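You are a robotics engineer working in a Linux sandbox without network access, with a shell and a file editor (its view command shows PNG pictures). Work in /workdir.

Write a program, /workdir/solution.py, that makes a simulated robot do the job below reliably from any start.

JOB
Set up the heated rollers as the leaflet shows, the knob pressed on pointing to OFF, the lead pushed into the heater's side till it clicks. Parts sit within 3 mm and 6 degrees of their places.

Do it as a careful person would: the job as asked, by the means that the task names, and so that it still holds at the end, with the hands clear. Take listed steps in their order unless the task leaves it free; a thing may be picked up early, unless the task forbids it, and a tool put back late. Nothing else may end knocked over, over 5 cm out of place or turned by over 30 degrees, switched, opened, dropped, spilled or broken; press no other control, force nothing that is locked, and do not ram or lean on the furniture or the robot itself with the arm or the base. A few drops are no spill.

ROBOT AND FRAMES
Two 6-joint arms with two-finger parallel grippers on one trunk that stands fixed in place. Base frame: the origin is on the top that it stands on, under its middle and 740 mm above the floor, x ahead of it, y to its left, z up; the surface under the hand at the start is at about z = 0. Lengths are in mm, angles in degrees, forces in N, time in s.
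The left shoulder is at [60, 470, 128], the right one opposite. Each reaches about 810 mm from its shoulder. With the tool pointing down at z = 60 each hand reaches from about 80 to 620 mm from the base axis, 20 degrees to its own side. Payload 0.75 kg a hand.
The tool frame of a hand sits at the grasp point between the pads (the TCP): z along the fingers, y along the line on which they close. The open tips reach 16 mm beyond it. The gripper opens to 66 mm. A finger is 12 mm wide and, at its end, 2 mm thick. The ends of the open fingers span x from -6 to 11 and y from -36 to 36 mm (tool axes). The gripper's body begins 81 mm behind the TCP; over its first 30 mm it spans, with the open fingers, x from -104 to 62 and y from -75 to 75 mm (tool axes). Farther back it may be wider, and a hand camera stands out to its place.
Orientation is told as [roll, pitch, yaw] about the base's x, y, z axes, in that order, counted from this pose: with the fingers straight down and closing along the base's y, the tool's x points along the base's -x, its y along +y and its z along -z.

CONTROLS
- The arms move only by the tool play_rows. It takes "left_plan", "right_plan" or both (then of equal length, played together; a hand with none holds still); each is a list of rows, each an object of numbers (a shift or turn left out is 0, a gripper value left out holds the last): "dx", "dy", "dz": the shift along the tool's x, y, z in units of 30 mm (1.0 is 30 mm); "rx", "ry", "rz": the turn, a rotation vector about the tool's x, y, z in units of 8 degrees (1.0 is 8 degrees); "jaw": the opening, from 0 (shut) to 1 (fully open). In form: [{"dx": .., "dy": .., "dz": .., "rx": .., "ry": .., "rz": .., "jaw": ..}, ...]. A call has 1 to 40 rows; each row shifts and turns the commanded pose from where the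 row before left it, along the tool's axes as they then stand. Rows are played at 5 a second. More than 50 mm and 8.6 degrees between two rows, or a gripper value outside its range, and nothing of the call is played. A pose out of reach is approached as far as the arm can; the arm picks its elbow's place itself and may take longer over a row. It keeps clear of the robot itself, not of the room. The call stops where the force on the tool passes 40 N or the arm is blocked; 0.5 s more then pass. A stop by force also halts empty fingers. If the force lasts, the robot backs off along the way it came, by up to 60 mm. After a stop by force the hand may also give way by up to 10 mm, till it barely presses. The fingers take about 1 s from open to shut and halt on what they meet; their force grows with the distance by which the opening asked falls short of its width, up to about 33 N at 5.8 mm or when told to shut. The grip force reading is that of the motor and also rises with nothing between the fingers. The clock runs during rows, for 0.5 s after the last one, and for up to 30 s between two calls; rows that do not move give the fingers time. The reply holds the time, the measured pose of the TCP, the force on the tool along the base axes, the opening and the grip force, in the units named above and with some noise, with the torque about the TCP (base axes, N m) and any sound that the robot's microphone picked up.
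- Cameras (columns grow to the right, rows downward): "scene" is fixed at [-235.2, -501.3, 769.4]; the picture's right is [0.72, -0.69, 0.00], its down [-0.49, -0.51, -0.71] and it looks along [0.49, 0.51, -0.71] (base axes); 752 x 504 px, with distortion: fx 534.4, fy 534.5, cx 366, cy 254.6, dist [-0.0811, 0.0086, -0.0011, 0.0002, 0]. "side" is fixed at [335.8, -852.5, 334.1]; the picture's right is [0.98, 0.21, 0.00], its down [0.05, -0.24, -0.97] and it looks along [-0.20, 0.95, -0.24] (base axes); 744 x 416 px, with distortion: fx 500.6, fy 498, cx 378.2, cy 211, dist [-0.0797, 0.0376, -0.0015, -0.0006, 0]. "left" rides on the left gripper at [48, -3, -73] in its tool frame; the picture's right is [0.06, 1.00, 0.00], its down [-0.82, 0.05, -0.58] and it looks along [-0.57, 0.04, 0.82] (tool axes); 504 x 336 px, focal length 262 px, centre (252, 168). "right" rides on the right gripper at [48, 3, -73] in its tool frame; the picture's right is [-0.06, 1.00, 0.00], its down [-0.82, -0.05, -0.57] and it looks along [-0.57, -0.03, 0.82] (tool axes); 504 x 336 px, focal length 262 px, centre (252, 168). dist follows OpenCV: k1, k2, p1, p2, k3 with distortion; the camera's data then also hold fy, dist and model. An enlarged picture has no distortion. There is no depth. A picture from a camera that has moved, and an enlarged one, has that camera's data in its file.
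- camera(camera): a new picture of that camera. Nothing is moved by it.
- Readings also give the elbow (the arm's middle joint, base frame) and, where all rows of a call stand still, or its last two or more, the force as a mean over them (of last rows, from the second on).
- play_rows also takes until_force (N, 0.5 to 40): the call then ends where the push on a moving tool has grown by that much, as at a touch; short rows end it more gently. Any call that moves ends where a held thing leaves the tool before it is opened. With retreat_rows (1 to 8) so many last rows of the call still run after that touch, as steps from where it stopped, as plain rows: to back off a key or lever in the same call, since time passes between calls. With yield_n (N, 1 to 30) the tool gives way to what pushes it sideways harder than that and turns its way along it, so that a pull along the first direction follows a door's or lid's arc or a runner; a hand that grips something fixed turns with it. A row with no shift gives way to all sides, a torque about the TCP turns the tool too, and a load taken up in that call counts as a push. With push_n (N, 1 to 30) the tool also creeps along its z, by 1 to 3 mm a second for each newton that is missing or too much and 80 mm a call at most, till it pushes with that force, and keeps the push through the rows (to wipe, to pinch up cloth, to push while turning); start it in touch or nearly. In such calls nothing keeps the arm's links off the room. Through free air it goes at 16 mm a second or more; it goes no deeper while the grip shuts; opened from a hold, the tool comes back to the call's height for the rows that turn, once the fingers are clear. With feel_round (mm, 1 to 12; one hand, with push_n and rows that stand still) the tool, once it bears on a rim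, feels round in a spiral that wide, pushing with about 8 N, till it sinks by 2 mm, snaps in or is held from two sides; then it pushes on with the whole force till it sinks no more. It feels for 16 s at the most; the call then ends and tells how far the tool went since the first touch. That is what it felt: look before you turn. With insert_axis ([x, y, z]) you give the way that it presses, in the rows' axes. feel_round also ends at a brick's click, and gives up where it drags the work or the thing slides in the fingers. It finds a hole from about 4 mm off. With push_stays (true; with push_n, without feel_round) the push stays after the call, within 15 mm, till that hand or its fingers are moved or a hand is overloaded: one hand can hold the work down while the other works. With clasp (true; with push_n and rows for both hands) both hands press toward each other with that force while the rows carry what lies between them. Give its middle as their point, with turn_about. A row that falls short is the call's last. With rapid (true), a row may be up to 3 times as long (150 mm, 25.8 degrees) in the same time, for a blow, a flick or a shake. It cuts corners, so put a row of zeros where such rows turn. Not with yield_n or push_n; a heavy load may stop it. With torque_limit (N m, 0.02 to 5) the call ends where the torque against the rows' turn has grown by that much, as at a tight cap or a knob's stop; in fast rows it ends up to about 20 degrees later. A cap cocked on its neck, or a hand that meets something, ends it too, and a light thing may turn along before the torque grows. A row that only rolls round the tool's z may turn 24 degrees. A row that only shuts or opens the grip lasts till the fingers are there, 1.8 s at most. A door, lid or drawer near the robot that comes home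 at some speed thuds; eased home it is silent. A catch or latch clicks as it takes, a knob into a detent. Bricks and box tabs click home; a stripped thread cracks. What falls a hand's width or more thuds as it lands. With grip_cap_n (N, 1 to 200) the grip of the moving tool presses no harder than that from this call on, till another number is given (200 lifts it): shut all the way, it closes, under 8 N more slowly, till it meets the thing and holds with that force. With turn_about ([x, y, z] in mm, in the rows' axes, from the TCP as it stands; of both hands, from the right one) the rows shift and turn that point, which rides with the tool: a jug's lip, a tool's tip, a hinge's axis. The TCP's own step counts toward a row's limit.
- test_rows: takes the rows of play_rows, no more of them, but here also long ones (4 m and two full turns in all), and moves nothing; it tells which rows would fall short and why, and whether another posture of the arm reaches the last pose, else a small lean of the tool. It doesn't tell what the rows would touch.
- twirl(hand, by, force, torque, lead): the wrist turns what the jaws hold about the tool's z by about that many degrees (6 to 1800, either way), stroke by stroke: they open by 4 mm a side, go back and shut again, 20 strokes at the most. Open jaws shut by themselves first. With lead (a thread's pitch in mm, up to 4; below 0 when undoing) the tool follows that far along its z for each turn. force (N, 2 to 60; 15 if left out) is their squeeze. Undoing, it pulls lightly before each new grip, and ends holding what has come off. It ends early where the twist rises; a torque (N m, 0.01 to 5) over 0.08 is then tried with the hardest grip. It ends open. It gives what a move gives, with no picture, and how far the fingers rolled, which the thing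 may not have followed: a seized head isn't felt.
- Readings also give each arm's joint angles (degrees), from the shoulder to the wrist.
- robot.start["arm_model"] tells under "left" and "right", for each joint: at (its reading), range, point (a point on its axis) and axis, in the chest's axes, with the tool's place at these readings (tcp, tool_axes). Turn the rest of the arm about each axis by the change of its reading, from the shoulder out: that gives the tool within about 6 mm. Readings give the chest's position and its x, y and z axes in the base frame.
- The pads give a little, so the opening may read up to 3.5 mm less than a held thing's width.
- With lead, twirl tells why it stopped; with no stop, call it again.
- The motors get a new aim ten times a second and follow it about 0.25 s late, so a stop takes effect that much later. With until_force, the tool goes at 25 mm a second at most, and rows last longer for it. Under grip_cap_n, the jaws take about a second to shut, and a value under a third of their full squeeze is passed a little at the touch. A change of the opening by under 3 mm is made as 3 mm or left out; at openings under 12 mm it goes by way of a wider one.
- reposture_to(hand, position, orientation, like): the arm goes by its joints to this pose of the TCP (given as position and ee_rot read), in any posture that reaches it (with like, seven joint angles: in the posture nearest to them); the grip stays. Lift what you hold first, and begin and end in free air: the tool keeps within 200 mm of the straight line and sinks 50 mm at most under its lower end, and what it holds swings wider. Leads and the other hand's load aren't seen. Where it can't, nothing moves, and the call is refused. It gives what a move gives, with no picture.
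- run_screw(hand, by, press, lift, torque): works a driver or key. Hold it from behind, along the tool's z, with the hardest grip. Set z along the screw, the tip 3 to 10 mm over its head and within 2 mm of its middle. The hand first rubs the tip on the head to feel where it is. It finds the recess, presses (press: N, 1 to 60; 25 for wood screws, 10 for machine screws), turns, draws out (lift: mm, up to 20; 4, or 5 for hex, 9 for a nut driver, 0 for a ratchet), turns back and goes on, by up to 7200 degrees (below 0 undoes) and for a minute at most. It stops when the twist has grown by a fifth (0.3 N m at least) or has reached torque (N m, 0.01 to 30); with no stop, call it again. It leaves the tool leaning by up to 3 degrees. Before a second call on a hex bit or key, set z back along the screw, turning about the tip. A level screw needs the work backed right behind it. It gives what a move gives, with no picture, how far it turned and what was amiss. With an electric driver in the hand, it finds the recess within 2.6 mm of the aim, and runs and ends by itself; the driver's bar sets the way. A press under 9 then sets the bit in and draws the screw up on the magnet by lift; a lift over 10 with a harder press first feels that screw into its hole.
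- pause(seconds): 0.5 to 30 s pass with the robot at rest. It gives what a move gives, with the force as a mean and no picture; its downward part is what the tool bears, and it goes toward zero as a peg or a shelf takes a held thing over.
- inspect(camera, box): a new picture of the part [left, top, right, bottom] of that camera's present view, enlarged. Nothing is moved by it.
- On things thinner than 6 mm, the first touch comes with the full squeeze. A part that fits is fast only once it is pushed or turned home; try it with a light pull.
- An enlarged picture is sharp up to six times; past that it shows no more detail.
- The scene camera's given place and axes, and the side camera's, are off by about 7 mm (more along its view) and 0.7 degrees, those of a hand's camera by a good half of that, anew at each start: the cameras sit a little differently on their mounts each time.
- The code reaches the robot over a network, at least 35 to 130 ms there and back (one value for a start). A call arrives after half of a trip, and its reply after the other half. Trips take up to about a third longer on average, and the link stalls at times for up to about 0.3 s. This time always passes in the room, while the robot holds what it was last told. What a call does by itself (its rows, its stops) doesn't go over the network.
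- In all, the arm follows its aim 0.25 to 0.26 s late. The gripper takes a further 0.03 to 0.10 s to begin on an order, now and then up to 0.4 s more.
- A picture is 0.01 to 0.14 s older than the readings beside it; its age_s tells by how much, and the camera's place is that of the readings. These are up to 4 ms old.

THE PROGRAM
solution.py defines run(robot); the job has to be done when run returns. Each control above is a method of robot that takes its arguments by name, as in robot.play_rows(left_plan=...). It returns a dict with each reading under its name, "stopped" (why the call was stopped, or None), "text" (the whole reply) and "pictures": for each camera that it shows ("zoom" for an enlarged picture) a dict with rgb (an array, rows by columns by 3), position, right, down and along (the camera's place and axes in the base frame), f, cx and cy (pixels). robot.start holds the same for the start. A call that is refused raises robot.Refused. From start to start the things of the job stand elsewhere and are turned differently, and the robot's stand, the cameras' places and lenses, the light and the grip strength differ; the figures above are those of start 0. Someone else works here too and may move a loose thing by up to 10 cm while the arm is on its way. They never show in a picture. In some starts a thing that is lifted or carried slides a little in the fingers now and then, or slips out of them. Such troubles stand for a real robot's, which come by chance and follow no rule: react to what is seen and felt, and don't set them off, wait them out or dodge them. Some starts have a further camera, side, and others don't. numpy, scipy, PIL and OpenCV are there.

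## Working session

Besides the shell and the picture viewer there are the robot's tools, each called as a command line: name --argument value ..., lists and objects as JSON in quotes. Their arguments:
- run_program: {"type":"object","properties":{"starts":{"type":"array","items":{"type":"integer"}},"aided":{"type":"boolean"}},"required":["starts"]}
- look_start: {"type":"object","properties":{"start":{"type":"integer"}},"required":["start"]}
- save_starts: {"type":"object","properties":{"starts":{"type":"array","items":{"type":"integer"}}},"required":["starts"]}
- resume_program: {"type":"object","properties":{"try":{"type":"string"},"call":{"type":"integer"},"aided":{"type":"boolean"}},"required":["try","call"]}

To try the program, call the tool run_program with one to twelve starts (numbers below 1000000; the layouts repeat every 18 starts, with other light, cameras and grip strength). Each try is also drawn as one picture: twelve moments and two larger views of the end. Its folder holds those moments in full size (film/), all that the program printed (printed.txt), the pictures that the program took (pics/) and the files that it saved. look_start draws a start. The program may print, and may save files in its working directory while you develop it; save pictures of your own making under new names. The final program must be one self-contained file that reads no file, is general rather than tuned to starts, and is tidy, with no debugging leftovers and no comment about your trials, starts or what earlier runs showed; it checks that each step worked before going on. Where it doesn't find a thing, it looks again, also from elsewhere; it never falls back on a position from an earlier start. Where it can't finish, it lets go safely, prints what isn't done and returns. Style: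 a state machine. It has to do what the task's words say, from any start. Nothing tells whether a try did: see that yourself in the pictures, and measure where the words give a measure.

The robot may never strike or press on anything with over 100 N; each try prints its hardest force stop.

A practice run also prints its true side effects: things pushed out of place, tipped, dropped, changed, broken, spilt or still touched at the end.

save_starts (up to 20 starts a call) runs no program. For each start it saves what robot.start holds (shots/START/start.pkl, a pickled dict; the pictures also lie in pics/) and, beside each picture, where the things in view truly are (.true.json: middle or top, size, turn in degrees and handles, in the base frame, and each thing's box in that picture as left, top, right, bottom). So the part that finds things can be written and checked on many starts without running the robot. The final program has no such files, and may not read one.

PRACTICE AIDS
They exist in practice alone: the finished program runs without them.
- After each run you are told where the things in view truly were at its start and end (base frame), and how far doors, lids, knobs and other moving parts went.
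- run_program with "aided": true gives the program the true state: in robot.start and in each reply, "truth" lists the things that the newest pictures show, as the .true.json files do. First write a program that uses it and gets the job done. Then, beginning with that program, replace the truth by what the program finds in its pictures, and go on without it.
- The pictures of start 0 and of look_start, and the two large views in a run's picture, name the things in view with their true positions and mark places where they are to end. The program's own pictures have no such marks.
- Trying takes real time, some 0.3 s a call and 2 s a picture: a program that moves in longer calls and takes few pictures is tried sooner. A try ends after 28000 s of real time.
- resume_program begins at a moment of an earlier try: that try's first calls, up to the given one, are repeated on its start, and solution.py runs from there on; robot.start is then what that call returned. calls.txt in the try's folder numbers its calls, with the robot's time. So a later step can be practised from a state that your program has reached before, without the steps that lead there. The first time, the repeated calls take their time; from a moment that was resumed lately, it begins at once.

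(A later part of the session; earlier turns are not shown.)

run_program --starts '[136,137,138,139,140,141,142,143,144,145,146,147]' --aided false

```text
start 136: the program ran to its end; ended at 715 s after 437 calls; force stops 0; side effects: none; picture: runs/030_start136/film.png
truly, at the start (base frame, mm): large heated roller middle [503.0, -65.0, 31.0], turned 44.0 degrees; large heated roller middle [91.0, 40.0, 31.0], turned 137.0 degrees; large heated roller middle [299.0, -73.0, 31.0], turned 111.0 degrees; medium heated roller middle [423.0, -84.0, 31.0], turned 123.0 degrees; medium heated roller middle [267.0, -146.0, 31.0], turned 7.0 degrees; small heated roller middle [351.0, -15.0, 31.0], turned 7.0 degrees; small heated roller middle [350.0, -216.0, 31.0], turned 60.0 degrees; small heated roller middle [174.0, -251.0, 31.0], turned -9.0 degrees; pin cup middle [172.0, 24.0, 25.0], turned 31.0 degrees; clear cover middle [368.0, 338.0, 53.0], turned -87.0 degrees; heat knob middle [99.0, 166.0, 9.0], turned -55.0 degrees; lead connector middle [213.0, -68.0, 8.0], turned 5.0 degrees; heater lead middle [381.0, -224.0, 3.0]; roller heater middle [353.0, 120.0, 46.0], turned -90.0 degrees; wide-tooth comb middle [334.0, -342.0, 19.0], turned -90.0 degrees; wooden rest middle [333.0, -365.0, 8.0], turned -90.0 degrees
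truly, at the end (base frame, mm): large heated roller middle [439.0, 62.0, 83.0], turned 74.0 degrees; large heated roller middle [439.0, 120.0, 83.0], turned -134.0 degrees; large heated roller middle [439.0, 178.0, 83.0], turned 120.0 degrees; medium heated roller middle [381.0, 63.0, 83.0], turned 129.0 degrees; medium heated roller middle [381.0, 178.0, 83.0], turned 34.0 degrees; small heated roller middle [323.0, 178.0, 83.0], turned 25.0 degrees; small heated roller middle [323.0, 62.0, 83.0], turned 88.0 degrees; small heated roller middle [323.0, 120.0, 83.0], turned 103.0 degrees; pin cup middle [380.0, 121.0, 77.0], turned 77.0 degrees; clear cover middle [381.0, 120.0, 97.0], turned -90.0 degrees; heat knob middle [246.0, 70.0, 53.0], turned -90.0 degrees; lead connector middle [258.0, 7.0, 24.0], turned 0.0 degrees; coconut oil bottle middle [378.0, -480.0, 54.0], turned -90.0 degrees; oil cap middle [278.0, -485.0, 22.0], turned 90.0 degrees; dripper nozzle middle [278.0, -402.0, 22.0], turned 90.0 degrees; wide-tooth comb middle [334.0, -342.0, 19.0], turned -90.0 degrees
All parts are in their places.

start 137: the program ran to its end; ended at 658 s after 402 calls; force stops 0; side effects: none; picture: runs/030_start137/film.png
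truly, at the start (base frame, mm): large heated roller middle [388.0, -46.0, 31.0], turned 133.0 degrees; large heated roller middle [325.0, -200.0, 31.0], turned 81.0 degrees; large heated roller middle [154.0, 102.0, 31.0], turned 102.0 degrees; medium heated roller middle [111.0, 18.0, 31.0], turned 168.0 degrees; medium heated roller middle [166.0, 40.0, 31.0], turned -108.0 degrees; small heated roller middle [162.0, -17.0, 31.0], turned -89.0 degrees; small heated roller middle [456.0, -149.0, 31.0], turned 86.0 degrees; small heated roller middle [379.0, -117.0, 31.0], turned 31.0 degrees; pin cup middle [318.0, -72.0, 25.0], turned 75.0 degrees; clear cover middle [386.0, 433.0, 53.0], turned -160.0 degrees; heat knob middle [141.0, 251.0, 9.0], turned -105.0 degrees; lead connector middle [231.0, -88.0, 8.0], turned 1.0 degrees; roller heater middle [353.0, 120.0, 46.0], turned -90.0 degrees; heater lead middle [390.0, -255.0, 3.0]; wide-tooth comb middle [334.0, -342.0, 19.0], turned -90.0 degrees; roller leaflet middle [632.0, 140.0, 133.0], turned -90.0 degrees
truly, at the end (base frame, mm): large heated roller middle [440.0, 178.0, 83.0], turned 150.0 degrees; large heated roller middle [439.0, 62.0, 83.0], turned -178.0 degrees; large heated roller middle [439.0, 120.0, 83.0], turned 148.0 degrees; medium heated roller middle [381.0, 62.0, 83.0], turned -49.0 degrees; medium heated roller middle [381.0, 179.0, 83.0], turned -29.0 degrees; small heated roller middle [323.0, 178.0, 83.0], turned -45.0 degrees; small heated roller middle [323.0, 121.0, 83.0], turned 107.0 degrees; small heated roller middle [323.0, 63.0, 83.0], turned 54.0 degrees; pin cup middle [380.0, 120.0, 77.0], turned 92.0 degrees; clear cover middle [380.0, 119.0, 97.0], turned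 -180.0 degrees; heat knob middle [246.0, 70.0, 53.0], turned -90.0 degrees; lead connector middle [258.0, 7.0, 24.0], turned 0.0 degrees; coconut oil bottle middle [378.0, -480.0, 54.0], turned -90.0 degrees; oil cap middle [278.0, -485.0, 22.0], turned 90.0 degrees; dripper nozzle middle [278.0, -402.0, 22.0], turned 90.0 degrees; wide-tooth comb middle [334.0, -342.0, 19.0], turned -90.0 degrees
All parts are in their places.

start 138: the program ran to its end; ended at 690 s after 427 calls; force stops 0; side effects: none; picture: runs/030_start138/film.png
truly, at the start (base frame, mm): large heated roller middle [483.0, -107.0, 31.0], turned -100.0 degrees; large heated roller middle [82.0, 26.0, 31.0], turned 106.0 degrees; large heated roller middle [162.0, -165.0, 31.0], turned 26.0 degrees; medium heated roller middle [408.0, -138.0, 31.0], turned 122.0 degrees; medium heated roller middle [291.0, -185.0, 31.0], turned 90.0 degrees; small heated roller middle [326.0, -87.0, 31.0], turned 155.0 degrees; small heated roller middle [453.0, -267.0, 31.0], turned 68.0 degrees; small heated roller middle [331.0, -138.0, 31.0], turned 101.0 degrees; pin cup middle [154.0, 34.0, 25.0], turned -64.0 degrees; clear cover middle [365.0, 329.0, 53.0], turned -126.0 degrees; heat knob middle [197.0, 238.0, 9.0], turned 41.0 degrees; lead connector middle [278.0, -73.0, 8.0], turned -3.0 degrees; roller heater middle [353.0, 70.0, 46.0], turned -90.0 degrees; heater lead middle [426.0, -249.0, 3.0]; wide-tooth comb middle [334.0, -392.0, 19.0], turned -90.0 degrees; roller leaflet middle [630.0, 53.0, 133.0], turned -91.0 degrees
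truly, at the end (base frame, mm): large heated roller middle [440.0, 12.0, 83.0], turned -82.0 degrees; large heated roller middle [439.0, 70.0, 83.0], turned -161.0 degrees; large heated roller middle [439.0, 128.0, 83.0], turned 54.0 degrees; medium heated roller middle [381.0, 12.0, 83.0], turned 121.0 degrees; medium heated roller middle [381.0, 128.0, 83.0], turned 142.0 degrees; small heated roller middle [323.0, 128.0, 83.0], turned 166.0 degrees; small heated roller middle [323.0, 71.0, 83.0], turned 100.0 degrees; small heated roller middle [323.0, 12.0, 83.0], turned 99.0 degrees; pin cup middle [381.0, 70.0, 77.0], turned -75.0 degrees; clear cover middle [381.0, 70.0, 97.0], turned -180.0 degrees; heat knob middle [246.0, 20.0, 53.0], turned -90.0 degrees; lead connector middle [258.0, -43.0, 24.0], turned 0.0 degrees; dripper nozzle middle [278.0, -452.0, 22.0], turned 90.0 degrees; coconut oil bottle middle [378.0, -530.0, 54.0], turned -90.0 degrees; oil cap middle [278.0, -535.0, 22.0], turned 90.0 degrees; wide-tooth comb middle [334.0, -392.0, 19.0], turned -90.0 degrees
All parts are in their places.

start 139: the program ran to its end; ended at 808 s after 484 calls; force stops 0; side effects: none; picture: runs/030_start139/film.png
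truly, at the start (base frame, mm): large heated roller middle [472.0, -95.0, 31.0], turned 103.0 degrees; large heated roller middle [403.0, -108.0, 31.0], turned -101.0 degrees; large heated roller middle [335.0, -186.0, 31.0], turned 108.0 degrees; medium heated roller middle [262.0, -254.0, 31.0], turned 91.0 degrees; medium heated roller middle [343.0, -110.0, 31.0], turned 22.0 degrees; small heated roller middle [246.0, -123.0, 31.0], turned 164.0 degrees; small heated roller middle [199.0, -246.0, 31.0], turned -101.0 degrees; small heated roller middle [171.0, 55.0, 31.0], turned 56.0 degrees; pin cup middle [100.0, -131.0, 25.0], turned 73.0 degrees; clear cover middle [429.0, 387.0, 53.0], turned 36.0 degrees; heat knob middle [130.0, 202.0, 9.0], turned -71.0 degrees; lead connector middle [175.0, -114.0, 8.0], turned -11.0 degrees; roller heater middle [353.0, 70.0, 46.0], turned -90.0 degrees; heater lead middle [307.0, -309.0, 3.0]; roller leaflet middle [626.0, 72.0, 133.0], turned -92.0 degrees; wide-tooth comb middle [334.0, -392.0, 19.0], turned -90.0 degrees
truly, at the end (base frame, mm): large heated roller middle [439.0, 13.0, 83.0], turned 113.0 degrees; large heated roller middle [439.0, 70.0, 83.0], turned -90.0 degrees; large heated roller middle [439.0, 128.0, 83.0], turned 169.0 degrees; medium heated roller middle [381.0, 13.0, 83.0], turned 122.0 degrees; medium heated roller middle [381.0, 128.0, 83.0], turned 47.0 degrees; small heated roller middle [323.0, 71.0, 83.0], turned 160.0 degrees; small heated roller middle [323.0, 13.0, 83.0], turned -108.0 degrees; small heated roller middle [323.0, 128.0, 83.0], turned 99.0 degrees; pin cup middle [382.0, 70.0, 77.0], turned -157.0 degrees; clear cover middle [382.0, 70.0, 97.0], turned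 0.0 degrees; heat knob middle [246.0, 20.0, 53.0], turned -90.0 degrees; lead connector middle [258.0, -43.0, 24.0], turned 0.0 degrees; dripper nozzle middle [278.0, -452.0, 22.0], turned 90.0 degrees; coconut oil bottle middle [378.0, -530.0, 54.0], turned -90.0 degrees; oil cap middle [278.0, -535.0, 22.0], turned 90.0 degrees; wide-tooth comb middle [334.0, -392.0, 19.0], turned -90.0 degrees
All parts are in their places.

start 140: the program ran to its end; ended at 657 s after 396 calls; force stops 0; side effects: none; picture: runs/030_start140/film.png
truly, at the start (base frame, mm): large heated roller middle [413.0, -173.0, 31.0], turned -99.0 degrees; large heated roller middle [342.0, -325.0, 31.0], turned 92.0 degrees; large heated roller middle [285.0, -244.0, 31.0], turned 97.0 degrees; medium heated roller middle [470.0, -155.0, 31.0], turned 81.0 degrees; medium heated roller middle [193.0, -304.0, 31.0], turned -137.0 degrees; small heated roller middle [363.0, -385.0, 31.0], turned -179.0 degrees; small heated roller middle [536.0, -230.0, 31.0], turned 88.0 degrees; small heated roller middle [83.0, -92.0, 31.0], turned -102.0 degrees; pin cup middle [180.0, -67.0, 25.0], turned 62.0 degrees; clear cover middle [342.0, 321.0, 53.0], turned -159.0 degrees; heat knob middle [143.0, -1.0, 9.0], turned 59.0 degrees; lead connector middle [103.0, -204.0, 8.0], turned 3.0 degrees; roller heater middle [353.0, 20.0, 46.0], turned -90.0 degrees; heater lead middle [327.0, -342.0, 3.0]; wide-tooth comb middle [334.0, -442.0, 19.0], turned -90.0 degrees; roller leaflet middle [619.0, 146.0, 133.0], turned -89.0 degrees
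truly, at the end (base frame, mm): large heated roller middle [439.0, 21.0, 83.0], turned -132.0 degrees; large heated roller middle [439.0, 79.0, 83.0], turned -128.0 degrees; large heated roller middle [440.0, -37.0, 83.0], turned 109.0 degrees; medium heated roller middle [381.0, 79.0, 83.0], turned 103.0 degrees; medium heated roller middle [381.0, -38.0, 83.0], turned -151.0 degrees; small heated roller middle [323.0, -37.0, 83.0], turned -149.0 degrees; small heated roller middle [323.0, 79.0, 83.0], turned 113.0 degrees; small heated roller middle [323.0, 21.0, 83.0], turned -129.0 degrees; pin cup middle [382.0, 19.0, 77.0], turned 55.0 degrees; clear cover middle [381.0, 20.0, 97.0], turned -180.0 degrees; heat knob middle [246.0, -30.0, 53.0], turned -90.0 degrees; lead connector middle [258.0, -93.0, 24.0], turned 0.0 degrees; wide-tooth comb middle [334.0, -442.0, 19.0], turned -90.0 degrees; dripper nozzle middle [278.0, -502.0, 22.0], turned 90.0 degrees; wooden rest middle [333.0, -465.0, 8.0], turned -90.0 degrees; coconut oil bottle middle [378.0, -580.0, 54.0], turned -90.0 degrees
All parts are in their places.

start 141: the program ran to its end; ended at 648 s after 413 calls; force stops 0; side effects: none; picture: runs/030_start141/film.png
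truly, at the start (base frame, mm): large heated roller middle [415.0, -87.0, 31.0], turned 116.0 degrees; large heated roller middle [39.0, -111.0, 31.0], turned 68.0 degrees; large heated roller middle [146.0, 79.0, 31.0], turned 160.0 degrees; medium heated roller middle [510.0, -166.0, 31.0], turned 65.0 degrees; medium heated roller middle [161.0, -20.0, 31.0], turned 126.0 degrees; small heated roller middle [478.0, -92.0, 31.0], turned 21.0 degrees; small heated roller middle [515.0, -257.0, 31.0], turned 121.0 degrees; small heated roller middle [341.0, -135.0, 31.0], turned 50.0 degrees; pin cup middle [321.0, -68.0, 25.0], turned 91.0 degrees; clear cover middle [308.0, 404.0, 53.0], turned 96.0 degrees; heat knob middle [189.0, 228.0, 9.0], turned 166.0 degrees; lead connector middle [236.0, -140.0, 8.0], turned 0.0 degrees; roller heater middle [353.0, 70.0, 46.0], turned -90.0 degrees; heater lead middle [392.0, -309.0, 3.0]; wide-tooth comb middle [334.0, -392.0, 19.0], turned -90.0 degrees; roller leaflet middle [632.0, 90.0, 133.0], turned -90.0 degrees
truly, at the end (base frame, mm): large heated roller middle [439.0, 12.0, 83.0], turned 120.0 degrees; large heated roller middle [439.0, 70.0, 83.0], turned 139.0 degrees; large heated roller middle [440.0, 128.0, 83.0], turned 177.0 degrees; medium heated roller middle [381.0, 13.0, 83.0], turned 87.0 degrees; medium heated roller middle [381.0, 128.0, 83.0], turned -158.0 degrees; small heated roller middle [323.0, 129.0, 83.0], turned 46.0 degrees; small heated roller middle [323.0, 70.0, 83.0], turned 149.0 degrees; small heated roller middle [323.0, 12.0, 83.0], turned 39.0 degrees; pin cup middle [381.0, 70.0, 77.0], turned 60.0 degrees; clear cover middle [381.0, 69.0, 97.0], turned 90.0 degrees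; heat knob middle [246.0, 20.0, 53.0], turned -90.0 degrees; lead connector middle [258.0, -43.0, 24.0], turned 0.0 degrees; dripper nozzle middle [278.0, -452.0, 22.0], turned 90.0 degrees; coconut oil bottle middle [378.0, -530.0, 54.0], turned -90.0 degrees; wide-tooth comb middle [334.0, -392.0, 19.0], turned -90.0 degrees; oil cap middle [278.0, -535.0, 22.0], turned 90.0 degrees
All parts are in their places.

start 142: the program ran to its end; ended at 657 s after 399 calls; force stops 0; side effects: none; picture: runs/030_start142/film.png
truly, at the start (base frame, mm): large heated roller middle [367.0, -164.0, 31.0], turned -172.0 degrees; large heated roller middle [126.0, 49.0, 31.0], turned -180.0 degrees; large heated roller middle [138.0, -231.0, 31.0], turned 104.0 degrees; medium heated roller middle [171.0, -160.0, 31.0], turned 97.0 degrees; medium heated roller middle [360.0, -233.0, 31.0], turned 104.0 degrees; small heated roller middle [170.0, -77.0, 31.0], turned -127.0 degrees; small heated roller middle [352.0, -280.0, 31.0], turned 89.0 degrees; small heated roller middle [170.0, -26.0, 31.0], turned 38.0 degrees; pin cup middle [329.0, -105.0, 25.0], turned -168.0 degrees; clear cover middle [386.0, 327.0, 53.0], turned 62.0 degrees; heat knob middle [155.0, 295.0, 9.0], turned -69.0 degrees; lead connector middle [243.0, -132.0, 8.0], turned -1.0 degrees; heater lead middle [396.0, -304.0, 3.0]; roller heater middle [353.0, 70.0, 46.0], turned -90.0 degrees; wide-tooth comb middle [334.0, -392.0, 19.0], turned -90.0 degrees; wooden rest middle [333.0, -415.0, 8.0], turned -90.0 degrees
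truly, at the end (base frame, mm): large heated roller middle [439.0, 12.0, 83.0], turned -169.0 degrees; large heated roller middle [439.0, 128.0, 83.0], turned -99.0 degrees; large heated roller middle [439.0, 70.0, 83.0], turned 157.0 degrees; medium heated roller middle [381.0, 128.0, 83.0], turned 133.0 degrees; medium heated roller middle [381.0, 12.0, 83.0], turned 74.0 degrees; small heated roller middle [323.0, 128.0, 83.0], turned -92.0 degrees; small heated roller middle [323.0, 12.0, 83.0], turned 90.0 degrees; small heated roller middle [323.0, 70.0, 83.0], turned 72.0 degrees; pin cup middle [381.0, 69.0, 77.0], turned -173.0 degrees; clear cover middle [381.0, 70.0, 97.0], turned 0.0 degrees; heat knob middle [246.0, 20.0, 53.0], turned -91.0 degrees; lead connector middle [258.0, -43.0, 24.0], turned 0.0 degrees; dripper nozzle middle [278.0, -452.0, 22.0], turned 90.0 degrees; coconut oil bottle middle [378.0, -530.0, 54.0], turned -90.0 degrees; oil cap middle [278.0, -535.0, 22.0], turned 90.0 degrees; wide-tooth comb middle [334.0, -392.0, 19.0], turned -90.0 degrees
All parts are in their places.

start 143: the program ran to its end; ended at 643 s after 403 calls; force stops 0; side effects: none; picture: runs/030_start143/film.png
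truly, at the start (base frame, mm): large heated roller middle [409.0, -28.0, 31.0], turned 81.0 degrees; large heated roller middle [371.0, -125.0, 31.0], turned 95.0 degrees; large heated roller middle [181.0, -37.0, 31.0], turned 69.0 degrees; medium heated roller middle [257.0, -34.0, 31.0], turned -95.0 degrees; medium heated roller middle [304.0, -114.0, 31.0], turned 88.0 degrees; small heated roller middle [127.0, 94.0, 31.0], turned -67.0 degrees; small heated roller middle [466.0, -226.0, 31.0], turned 114.0 degrees; small heated roller middle [320.0, -23.0, 31.0], turned 90.0 degrees; pin cup middle [493.0, -48.0, 25.0], turned 97.0 degrees; clear cover middle [307.0, 394.0, 53.0], turned -151.0 degrees; heat knob middle [108.0, 179.0, 9.0], turned -75.0 degrees; lead connector middle [85.0, -81.0, 8.0], turned 14.0 degrees; roller heater middle [353.0, 120.0, 46.0], turned -90.0 degrees; heater lead middle [278.0, -206.0, 3.0]; roller leaflet middle [632.0, 140.0, 133.0], turned -90.0 degrees; mains plug middle [532.0, -125.0, 21.0], turned -76.0 degrees
truly, at the end (base frame, mm): large heated roller middle [439.0, 179.0, 83.0], turned 83.0 degrees; large heated roller middle [439.0, 62.0, 83.0], turned 62.0 degrees; large heated roller middle [439.0, 120.0, 83.0], turned 117.0 degrees; medium heated roller middle [381.0, 63.0, 83.0], turned -60.0 degrees; medium heated roller middle [381.0, 178.0, 83.0], turned 110.0 degrees; small heated roller middle [323.0, 120.0, 83.0], turned -26.0 degrees; small heated roller middle [323.0, 62.0, 83.0], turned 141.0 degrees; small heated roller middle [323.0, 178.0, 83.0], turned 111.0 degrees; pin cup middle [381.0, 119.0, 77.0], turned 95.0 degrees; clear cover middle [382.0, 121.0, 97.0], turned 180.0 degrees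; heat knob middle [246.0, 70.0, 53.0], turned -90.0 degrees; lead connector middle [258.0, 6.0, 25.0], turned 0.0 degrees; coconut oil bottle middle [378.0, -480.0, 54.0], turned -90.0 degrees; oil cap middle [278.0, -485.0, 22.0], turned 90.0 degrees; dripper nozzle middle [278.0, -402.0, 22.0], turned 90.0 degrees; wide-tooth comb middle [334.0, -342.0, 19.0], turned -90.0 degrees
All parts are in their places.

start 144: the program ran to its end; ended at 589 s after 392 calls; force stops 0; side effects: none; picture: runs/030_start144/film.png
truly, at the start (base frame, mm): large heated roller middle [442.0, -233.0, 31.0], turned -61.0 degrees; large heated roller middle [315.0, -348.0, 31.0], turned 55.0 degrees; large heated roller middle [297.0, -241.0, 31.0], turned 76.0 degrees; medium heated roller middle [82.0, -237.0, 31.0], turned 108.0 degrees; medium heated roller middle [273.0, -180.0, 31.0], turned -72.0 degrees; small heated roller middle [177.0, -142.0, 31.0], turned -103.0 degrees; small heated roller middle [467.0, -165.0, 31.0], turned -106.0 degrees; small heated roller middle [352.0, -272.0, 31.0], turned 88.0 degrees; pin cup middle [365.0, -208.0, 25.0], turned -98.0 degrees; clear cover middle [314.0, 233.0, 53.0], turned -98.0 degrees; heat knob middle [134.0, 179.0, 9.0], turned 162.0 degrees; lead connector middle [232.0, -252.0, 8.0], turned 9.0 degrees; roller heater middle [353.0, -30.0, 46.0], turned -90.0 degrees; roller leaflet middle [632.0, -10.0, 133.0], turned -90.0 degrees; heater lead middle [410.0, -396.0, 3.0]; wide-tooth comb middle [334.0, -492.0, 19.0], turned -90.0 degrees
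truly, at the end (base frame, mm): large heated roller middle [439.0, 29.0, 83.0], turned -51.0 degrees; large heated roller middle [440.0, -30.0, 83.0], turned 79.0 degrees; large heated roller middle [439.0, -88.0, 83.0], turned 111.0 degrees; medium heated roller middle [381.0, -88.0, 83.0], turned 25.0 degrees; medium heated roller middle [381.0, 29.0, 83.0], turned -78.0 degrees; small heated roller middle [323.0, -29.0, 83.0], turned -134.0 degrees; small heated roller middle [324.0, -88.0, 83.0], turned -101.0 degrees; small heated roller middle [323.0, 28.0, 83.0], turned 95.0 degrees; pin cup middle [381.0, -29.0, 77.0], turned -107.0 degrees; clear cover middle [382.0, -29.0, 97.0], turned -90.0 degrees; heat knob middle [246.0, -80.0, 53.0], turned -90.0 degrees; lead connector middle [258.0, -143.0, 24.0], turned 0.0 degrees; wide-tooth comb middle [334.0, -492.0, 19.0], turned -90.0 degrees; dripper nozzle middle [278.0, -552.0, 22.0], turned 90.0 degrees; wooden rest middle [333.0, -515.0, 8.0], turned -90.0 degrees; coconut oil bottle middle [378.0, -630.0, 54.0], turned -90.0 degrees
All parts are in their places.

start 145: the program ran to its end; ended at 697 s after 435 calls; force stops 0; side effects: none; picture: runs/030_start145/film.png
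truly, at the start (base frame, mm): large heated roller middle [131.0, -71.0, 31.0], turned -153.0 degrees; large heated roller middle [261.0, -243.0, 31.0], turned 100.0 degrees; large heated roller middle [142.0, -181.0, 31.0], turned 0.0 degrees; medium heated roller middle [389.0, -230.0, 31.0], turned 91.0 degrees; medium heated roller middle [80.0, -246.0, 31.0], turned 75.0 degrees; small heated roller middle [334.0, -170.0, 31.0], turned -86.0 degrees; small heated roller middle [343.0, -329.0, 31.0], turned 71.0 degrees; small heated roller middle [353.0, -127.0, 31.0], turned 90.0 degrees; pin cup middle [435.0, -132.0, 25.0], turned -63.0 degrees; clear cover middle [284.0, 333.0, 53.0], turned 168.0 degrees; heat knob middle [91.0, -6.0, 9.0], turned -14.0 degrees; lead connector middle [51.0, -146.0, 8.0], turned 1.0 degrees; roller heater middle [303.0, 20.0, 46.0], turned -90.0 degrees; heater lead middle [211.0, -314.0, 3.0]; roller leaflet middle [582.0, 40.0, 133.0], turned -90.0 degrees; mains plug middle [475.0, -294.0, 21.0], turned -89.0 degrees
truly, at the end (base frame, mm): large heated roller middle [389.0, 78.0, 83.0], turned -138.0 degrees; large heated roller middle [389.0, 20.0, 83.0], turned 96.0 degrees; large heated roller middle [390.0, -38.0, 83.0], turned -18.0 degrees; medium heated roller middle [331.0, 79.0, 83.0], turned 119.0 degrees; medium heated roller middle [331.0, -37.0, 83.0], turned -15.0 degrees; small heated roller middle [273.0, 20.0, 83.0], turned -59.0 degrees; small heated roller middle [273.0, 78.0, 83.0], turned 107.0 degrees; small heated roller middle [273.0, -38.0, 83.0], turned 119.0 degrees; pin cup middle [330.0, 20.0, 77.0], turned -31.0 degrees; clear cover middle [331.0, 21.0, 97.0], turned -180.0 degrees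; heat knob middle [196.0, -30.0, 53.0], turned -90.0 degrees; lead connector middle [208.0, -93.0, 24.0], turned 0.0 degrees; wide-tooth comb middle [284.0, -442.0, 19.0], turned -90.0 degrees; coconut oil bottle middle [328.0, -580.0, 54.0], turned -90.0 degrees; dripper nozzle middle [228.0, -502.0, 22.0], turned 90.0 degrees; wooden rest middle [283.0, -465.0, 8.0], turned -90.0 degrees
All parts are in their places.

start 146: the program ran to its end; ended at 709 s after 432 calls; force stops 0; side effects: none; picture: runs/030_start146/film.png
truly, at the start (base frame, mm): large heated roller middle [423.0, -113.0, 31.0], turned 96.0 degrees; large heated roller middle [435.0, -260.0, 31.0], turned 98.0 degrees; large heated roller middle [254.0, -192.0, 31.0], turned 97.0 degrees; medium heated roller middle [313.0, -128.0, 31.0], turned -105.0 degrees; medium heated roller middle [156.0, -249.0, 31.0], turned 104.0 degrees; small heated roller middle [420.0, -181.0, 31.0], turned -97.0 degrees; small heated roller middle [479.0, -81.0, 31.0], turned 163.0 degrees; small heated roller middle [75.0, -129.0, 31.0], turned 123.0 degrees; pin cup middle [124.0, 76.0, 25.0], turned -22.0 degrees; clear cover middle [302.0, 384.0, 53.0], turned -10.0 degrees; heat knob middle [170.0, 188.0, 9.0], turned -132.0 degrees; lead connector middle [253.0, -99.0, 8.0], turned 0.0 degrees; roller heater middle [353.0, 70.0, 46.0], turned -90.0 degrees; heater lead middle [400.0, -257.0, 4.0]; roller leaflet middle [623.0, 109.0, 133.0], turned -86.0 degrees; wide-tooth comb middle [334.0, -392.0, 19.0], turned -90.0 degrees
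truly, at the end (base frame, mm): large heated roller middle [439.0, 70.0, 83.0], turned 42.0 degrees; large heated roller middle [439.0, 13.0, 83.0], turned 129.0 degrees; large heated roller middle [439.0, 128.0, 83.0], turned 144.0 degrees; medium heated roller middle [381.0, 128.0, 83.0], turned -84.0 degrees; medium heated roller middle [381.0, 13.0, 83.0], turned 89.0 degrees; small heated roller middle [323.0, 12.0, 83.0], turned -93.0 degrees; small heated roller middle [323.0, 71.0, 83.0], turned -180.0 degrees; small heated roller middle [323.0, 128.0, 83.0], turned 173.0 degrees; pin cup middle [380.0, 71.0, 77.0], turned 8.0 degrees; clear cover middle [381.0, 70.0, 97.0], turned 0.0 degrees; heat knob middle [246.0, 20.0, 53.0], turned -90.0 degrees; lead connector middle [258.0, -43.0, 24.0], turned 0.0 degrees; dripper nozzle middle [278.0, -452.0, 22.0], turned 90.0 degrees; coconut oil bottle middle [378.0, -530.0, 54.0], turned -90.0 degrees; wide-tooth comb middle [334.0, -392.0, 19.0], turned -90.0 degrees; oil cap middle [278.0, -535.0, 22.0], turned 90.0 degrees
All parts are in their places.

start 147: the program ran to its end; ended at 678 s after 407 calls; force stops 0; side effects: none; picture: runs/030_start147/film.png
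truly, at the start (base frame, mm): large heated roller middle [380.0, -112.0, 31.0], turned -115.0 degrees; large heated roller middle [315.0, -179.0, 31.0], turned 93.0 degrees; large heated roller middle [131.0, 62.0, 31.0], turned -30.0 degrees; medium heated roller middle [391.0, -185.0, 31.0], turned 110.0 degrees; medium heated roller middle [80.0, -145.0, 31.0], turned 98.0 degrees; small heated roller middle [107.0, -43.0, 31.0], turned 179.0 degrees; small heated roller middle [459.0, -198.0, 31.0], turned 87.0 degrees; small heated roller middle [511.0, -156.0, 31.0], turned 149.0 degrees; pin cup middle [112.0, 231.0, 25.0], turned 119.0 degrees; clear cover middle [382.0, 294.0, 53.0], turned 89.0 degrees; heat knob middle [188.0, 262.0, 9.0], turned -160.0 degrees; lead connector middle [297.0, -93.0, 8.0], turned -5.0 degrees; roller heater middle [353.0, 70.0, 46.0], turned -90.0 degrees; roller leaflet middle [618.0, 160.0, 133.0], turned -93.0 degrees; heater lead middle [436.0, -276.0, 3.0]; wide-tooth comb middle [334.0, -392.0, 19.0], turned -90.0 degrees
truly, at the end (base frame, mm): large heated roller middle [439.0, 128.0, 83.0], turned -98.0 degrees; large heated roller middle [439.0, 12.0, 83.0], turned 100.0 degrees; large heated roller middle [440.0, 70.0, 83.0], turned 15.0 degrees; medium heated roller middle [381.0, 12.0, 83.0], turned 117.0 degrees; medium heated roller middle [381.0, 128.0, 83.0], turned 140.0 degrees; small heated roller middle [323.0, 128.0, 83.0], turned 127.0 degrees; small heated roller middle [323.0, 12.0, 83.0], turned 89.0 degrees; small heated roller middle [323.0, 70.0, 83.0], turned 168.0 degrees; pin cup middle [382.0, 69.0, 77.0], turned 146.0 degrees; clear cover middle [382.0, 70.0, 97.0], turned 90.0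 degrees; heat knob middle [246.0, 20.0, 53.0], turned -91.0 degrees; lead connector middle [258.0, -44.0, 24.0], turned 0.0 degrees; dripper nozzle middle [278.0, -452.0, 22.0], turned 90.0 degrees; coconut oil bottle middle [378.0, -530.0, 54.0], turned -90.0 degrees; wide-tooth comb middle [334.0, -392.0, 19.0], turned -90.0 degrees; oil cap middle [278.0, -535.0, 22.0], turned 90.0 degrees
All parts are in their places.
```

```bash
cd /workdir && cmp solution.py runs/030_start147/solution.py && cmp solution.py runs/029_start124/solution.py && echo "solution.py is the tested file"; cat runs/029_*/printed.txt runs/030_*/printed.txt | sort | uniq -c; grep -n -i -E "truth|open\(|pickle|imwrite|debug|trial|layout|\brun [0-9]|start [0-9]" solution.py; grep -n "^import\|^from" solution.py
```

```text
solution.py is the tested file
     24 All parts are in their places.
319:            trials = view.project(apply(pivot @ twist(change[:6] + nudges) @ rest, points))
320:            miss = ((trials - edges) * normals).sum(-1)
9:from collections import namedtuple
10:from dataclasses import dataclass
11:from itertools import permutations
13:import cv2
14:import numpy as np
15:from scipy.spatial.transform import Rotation
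```

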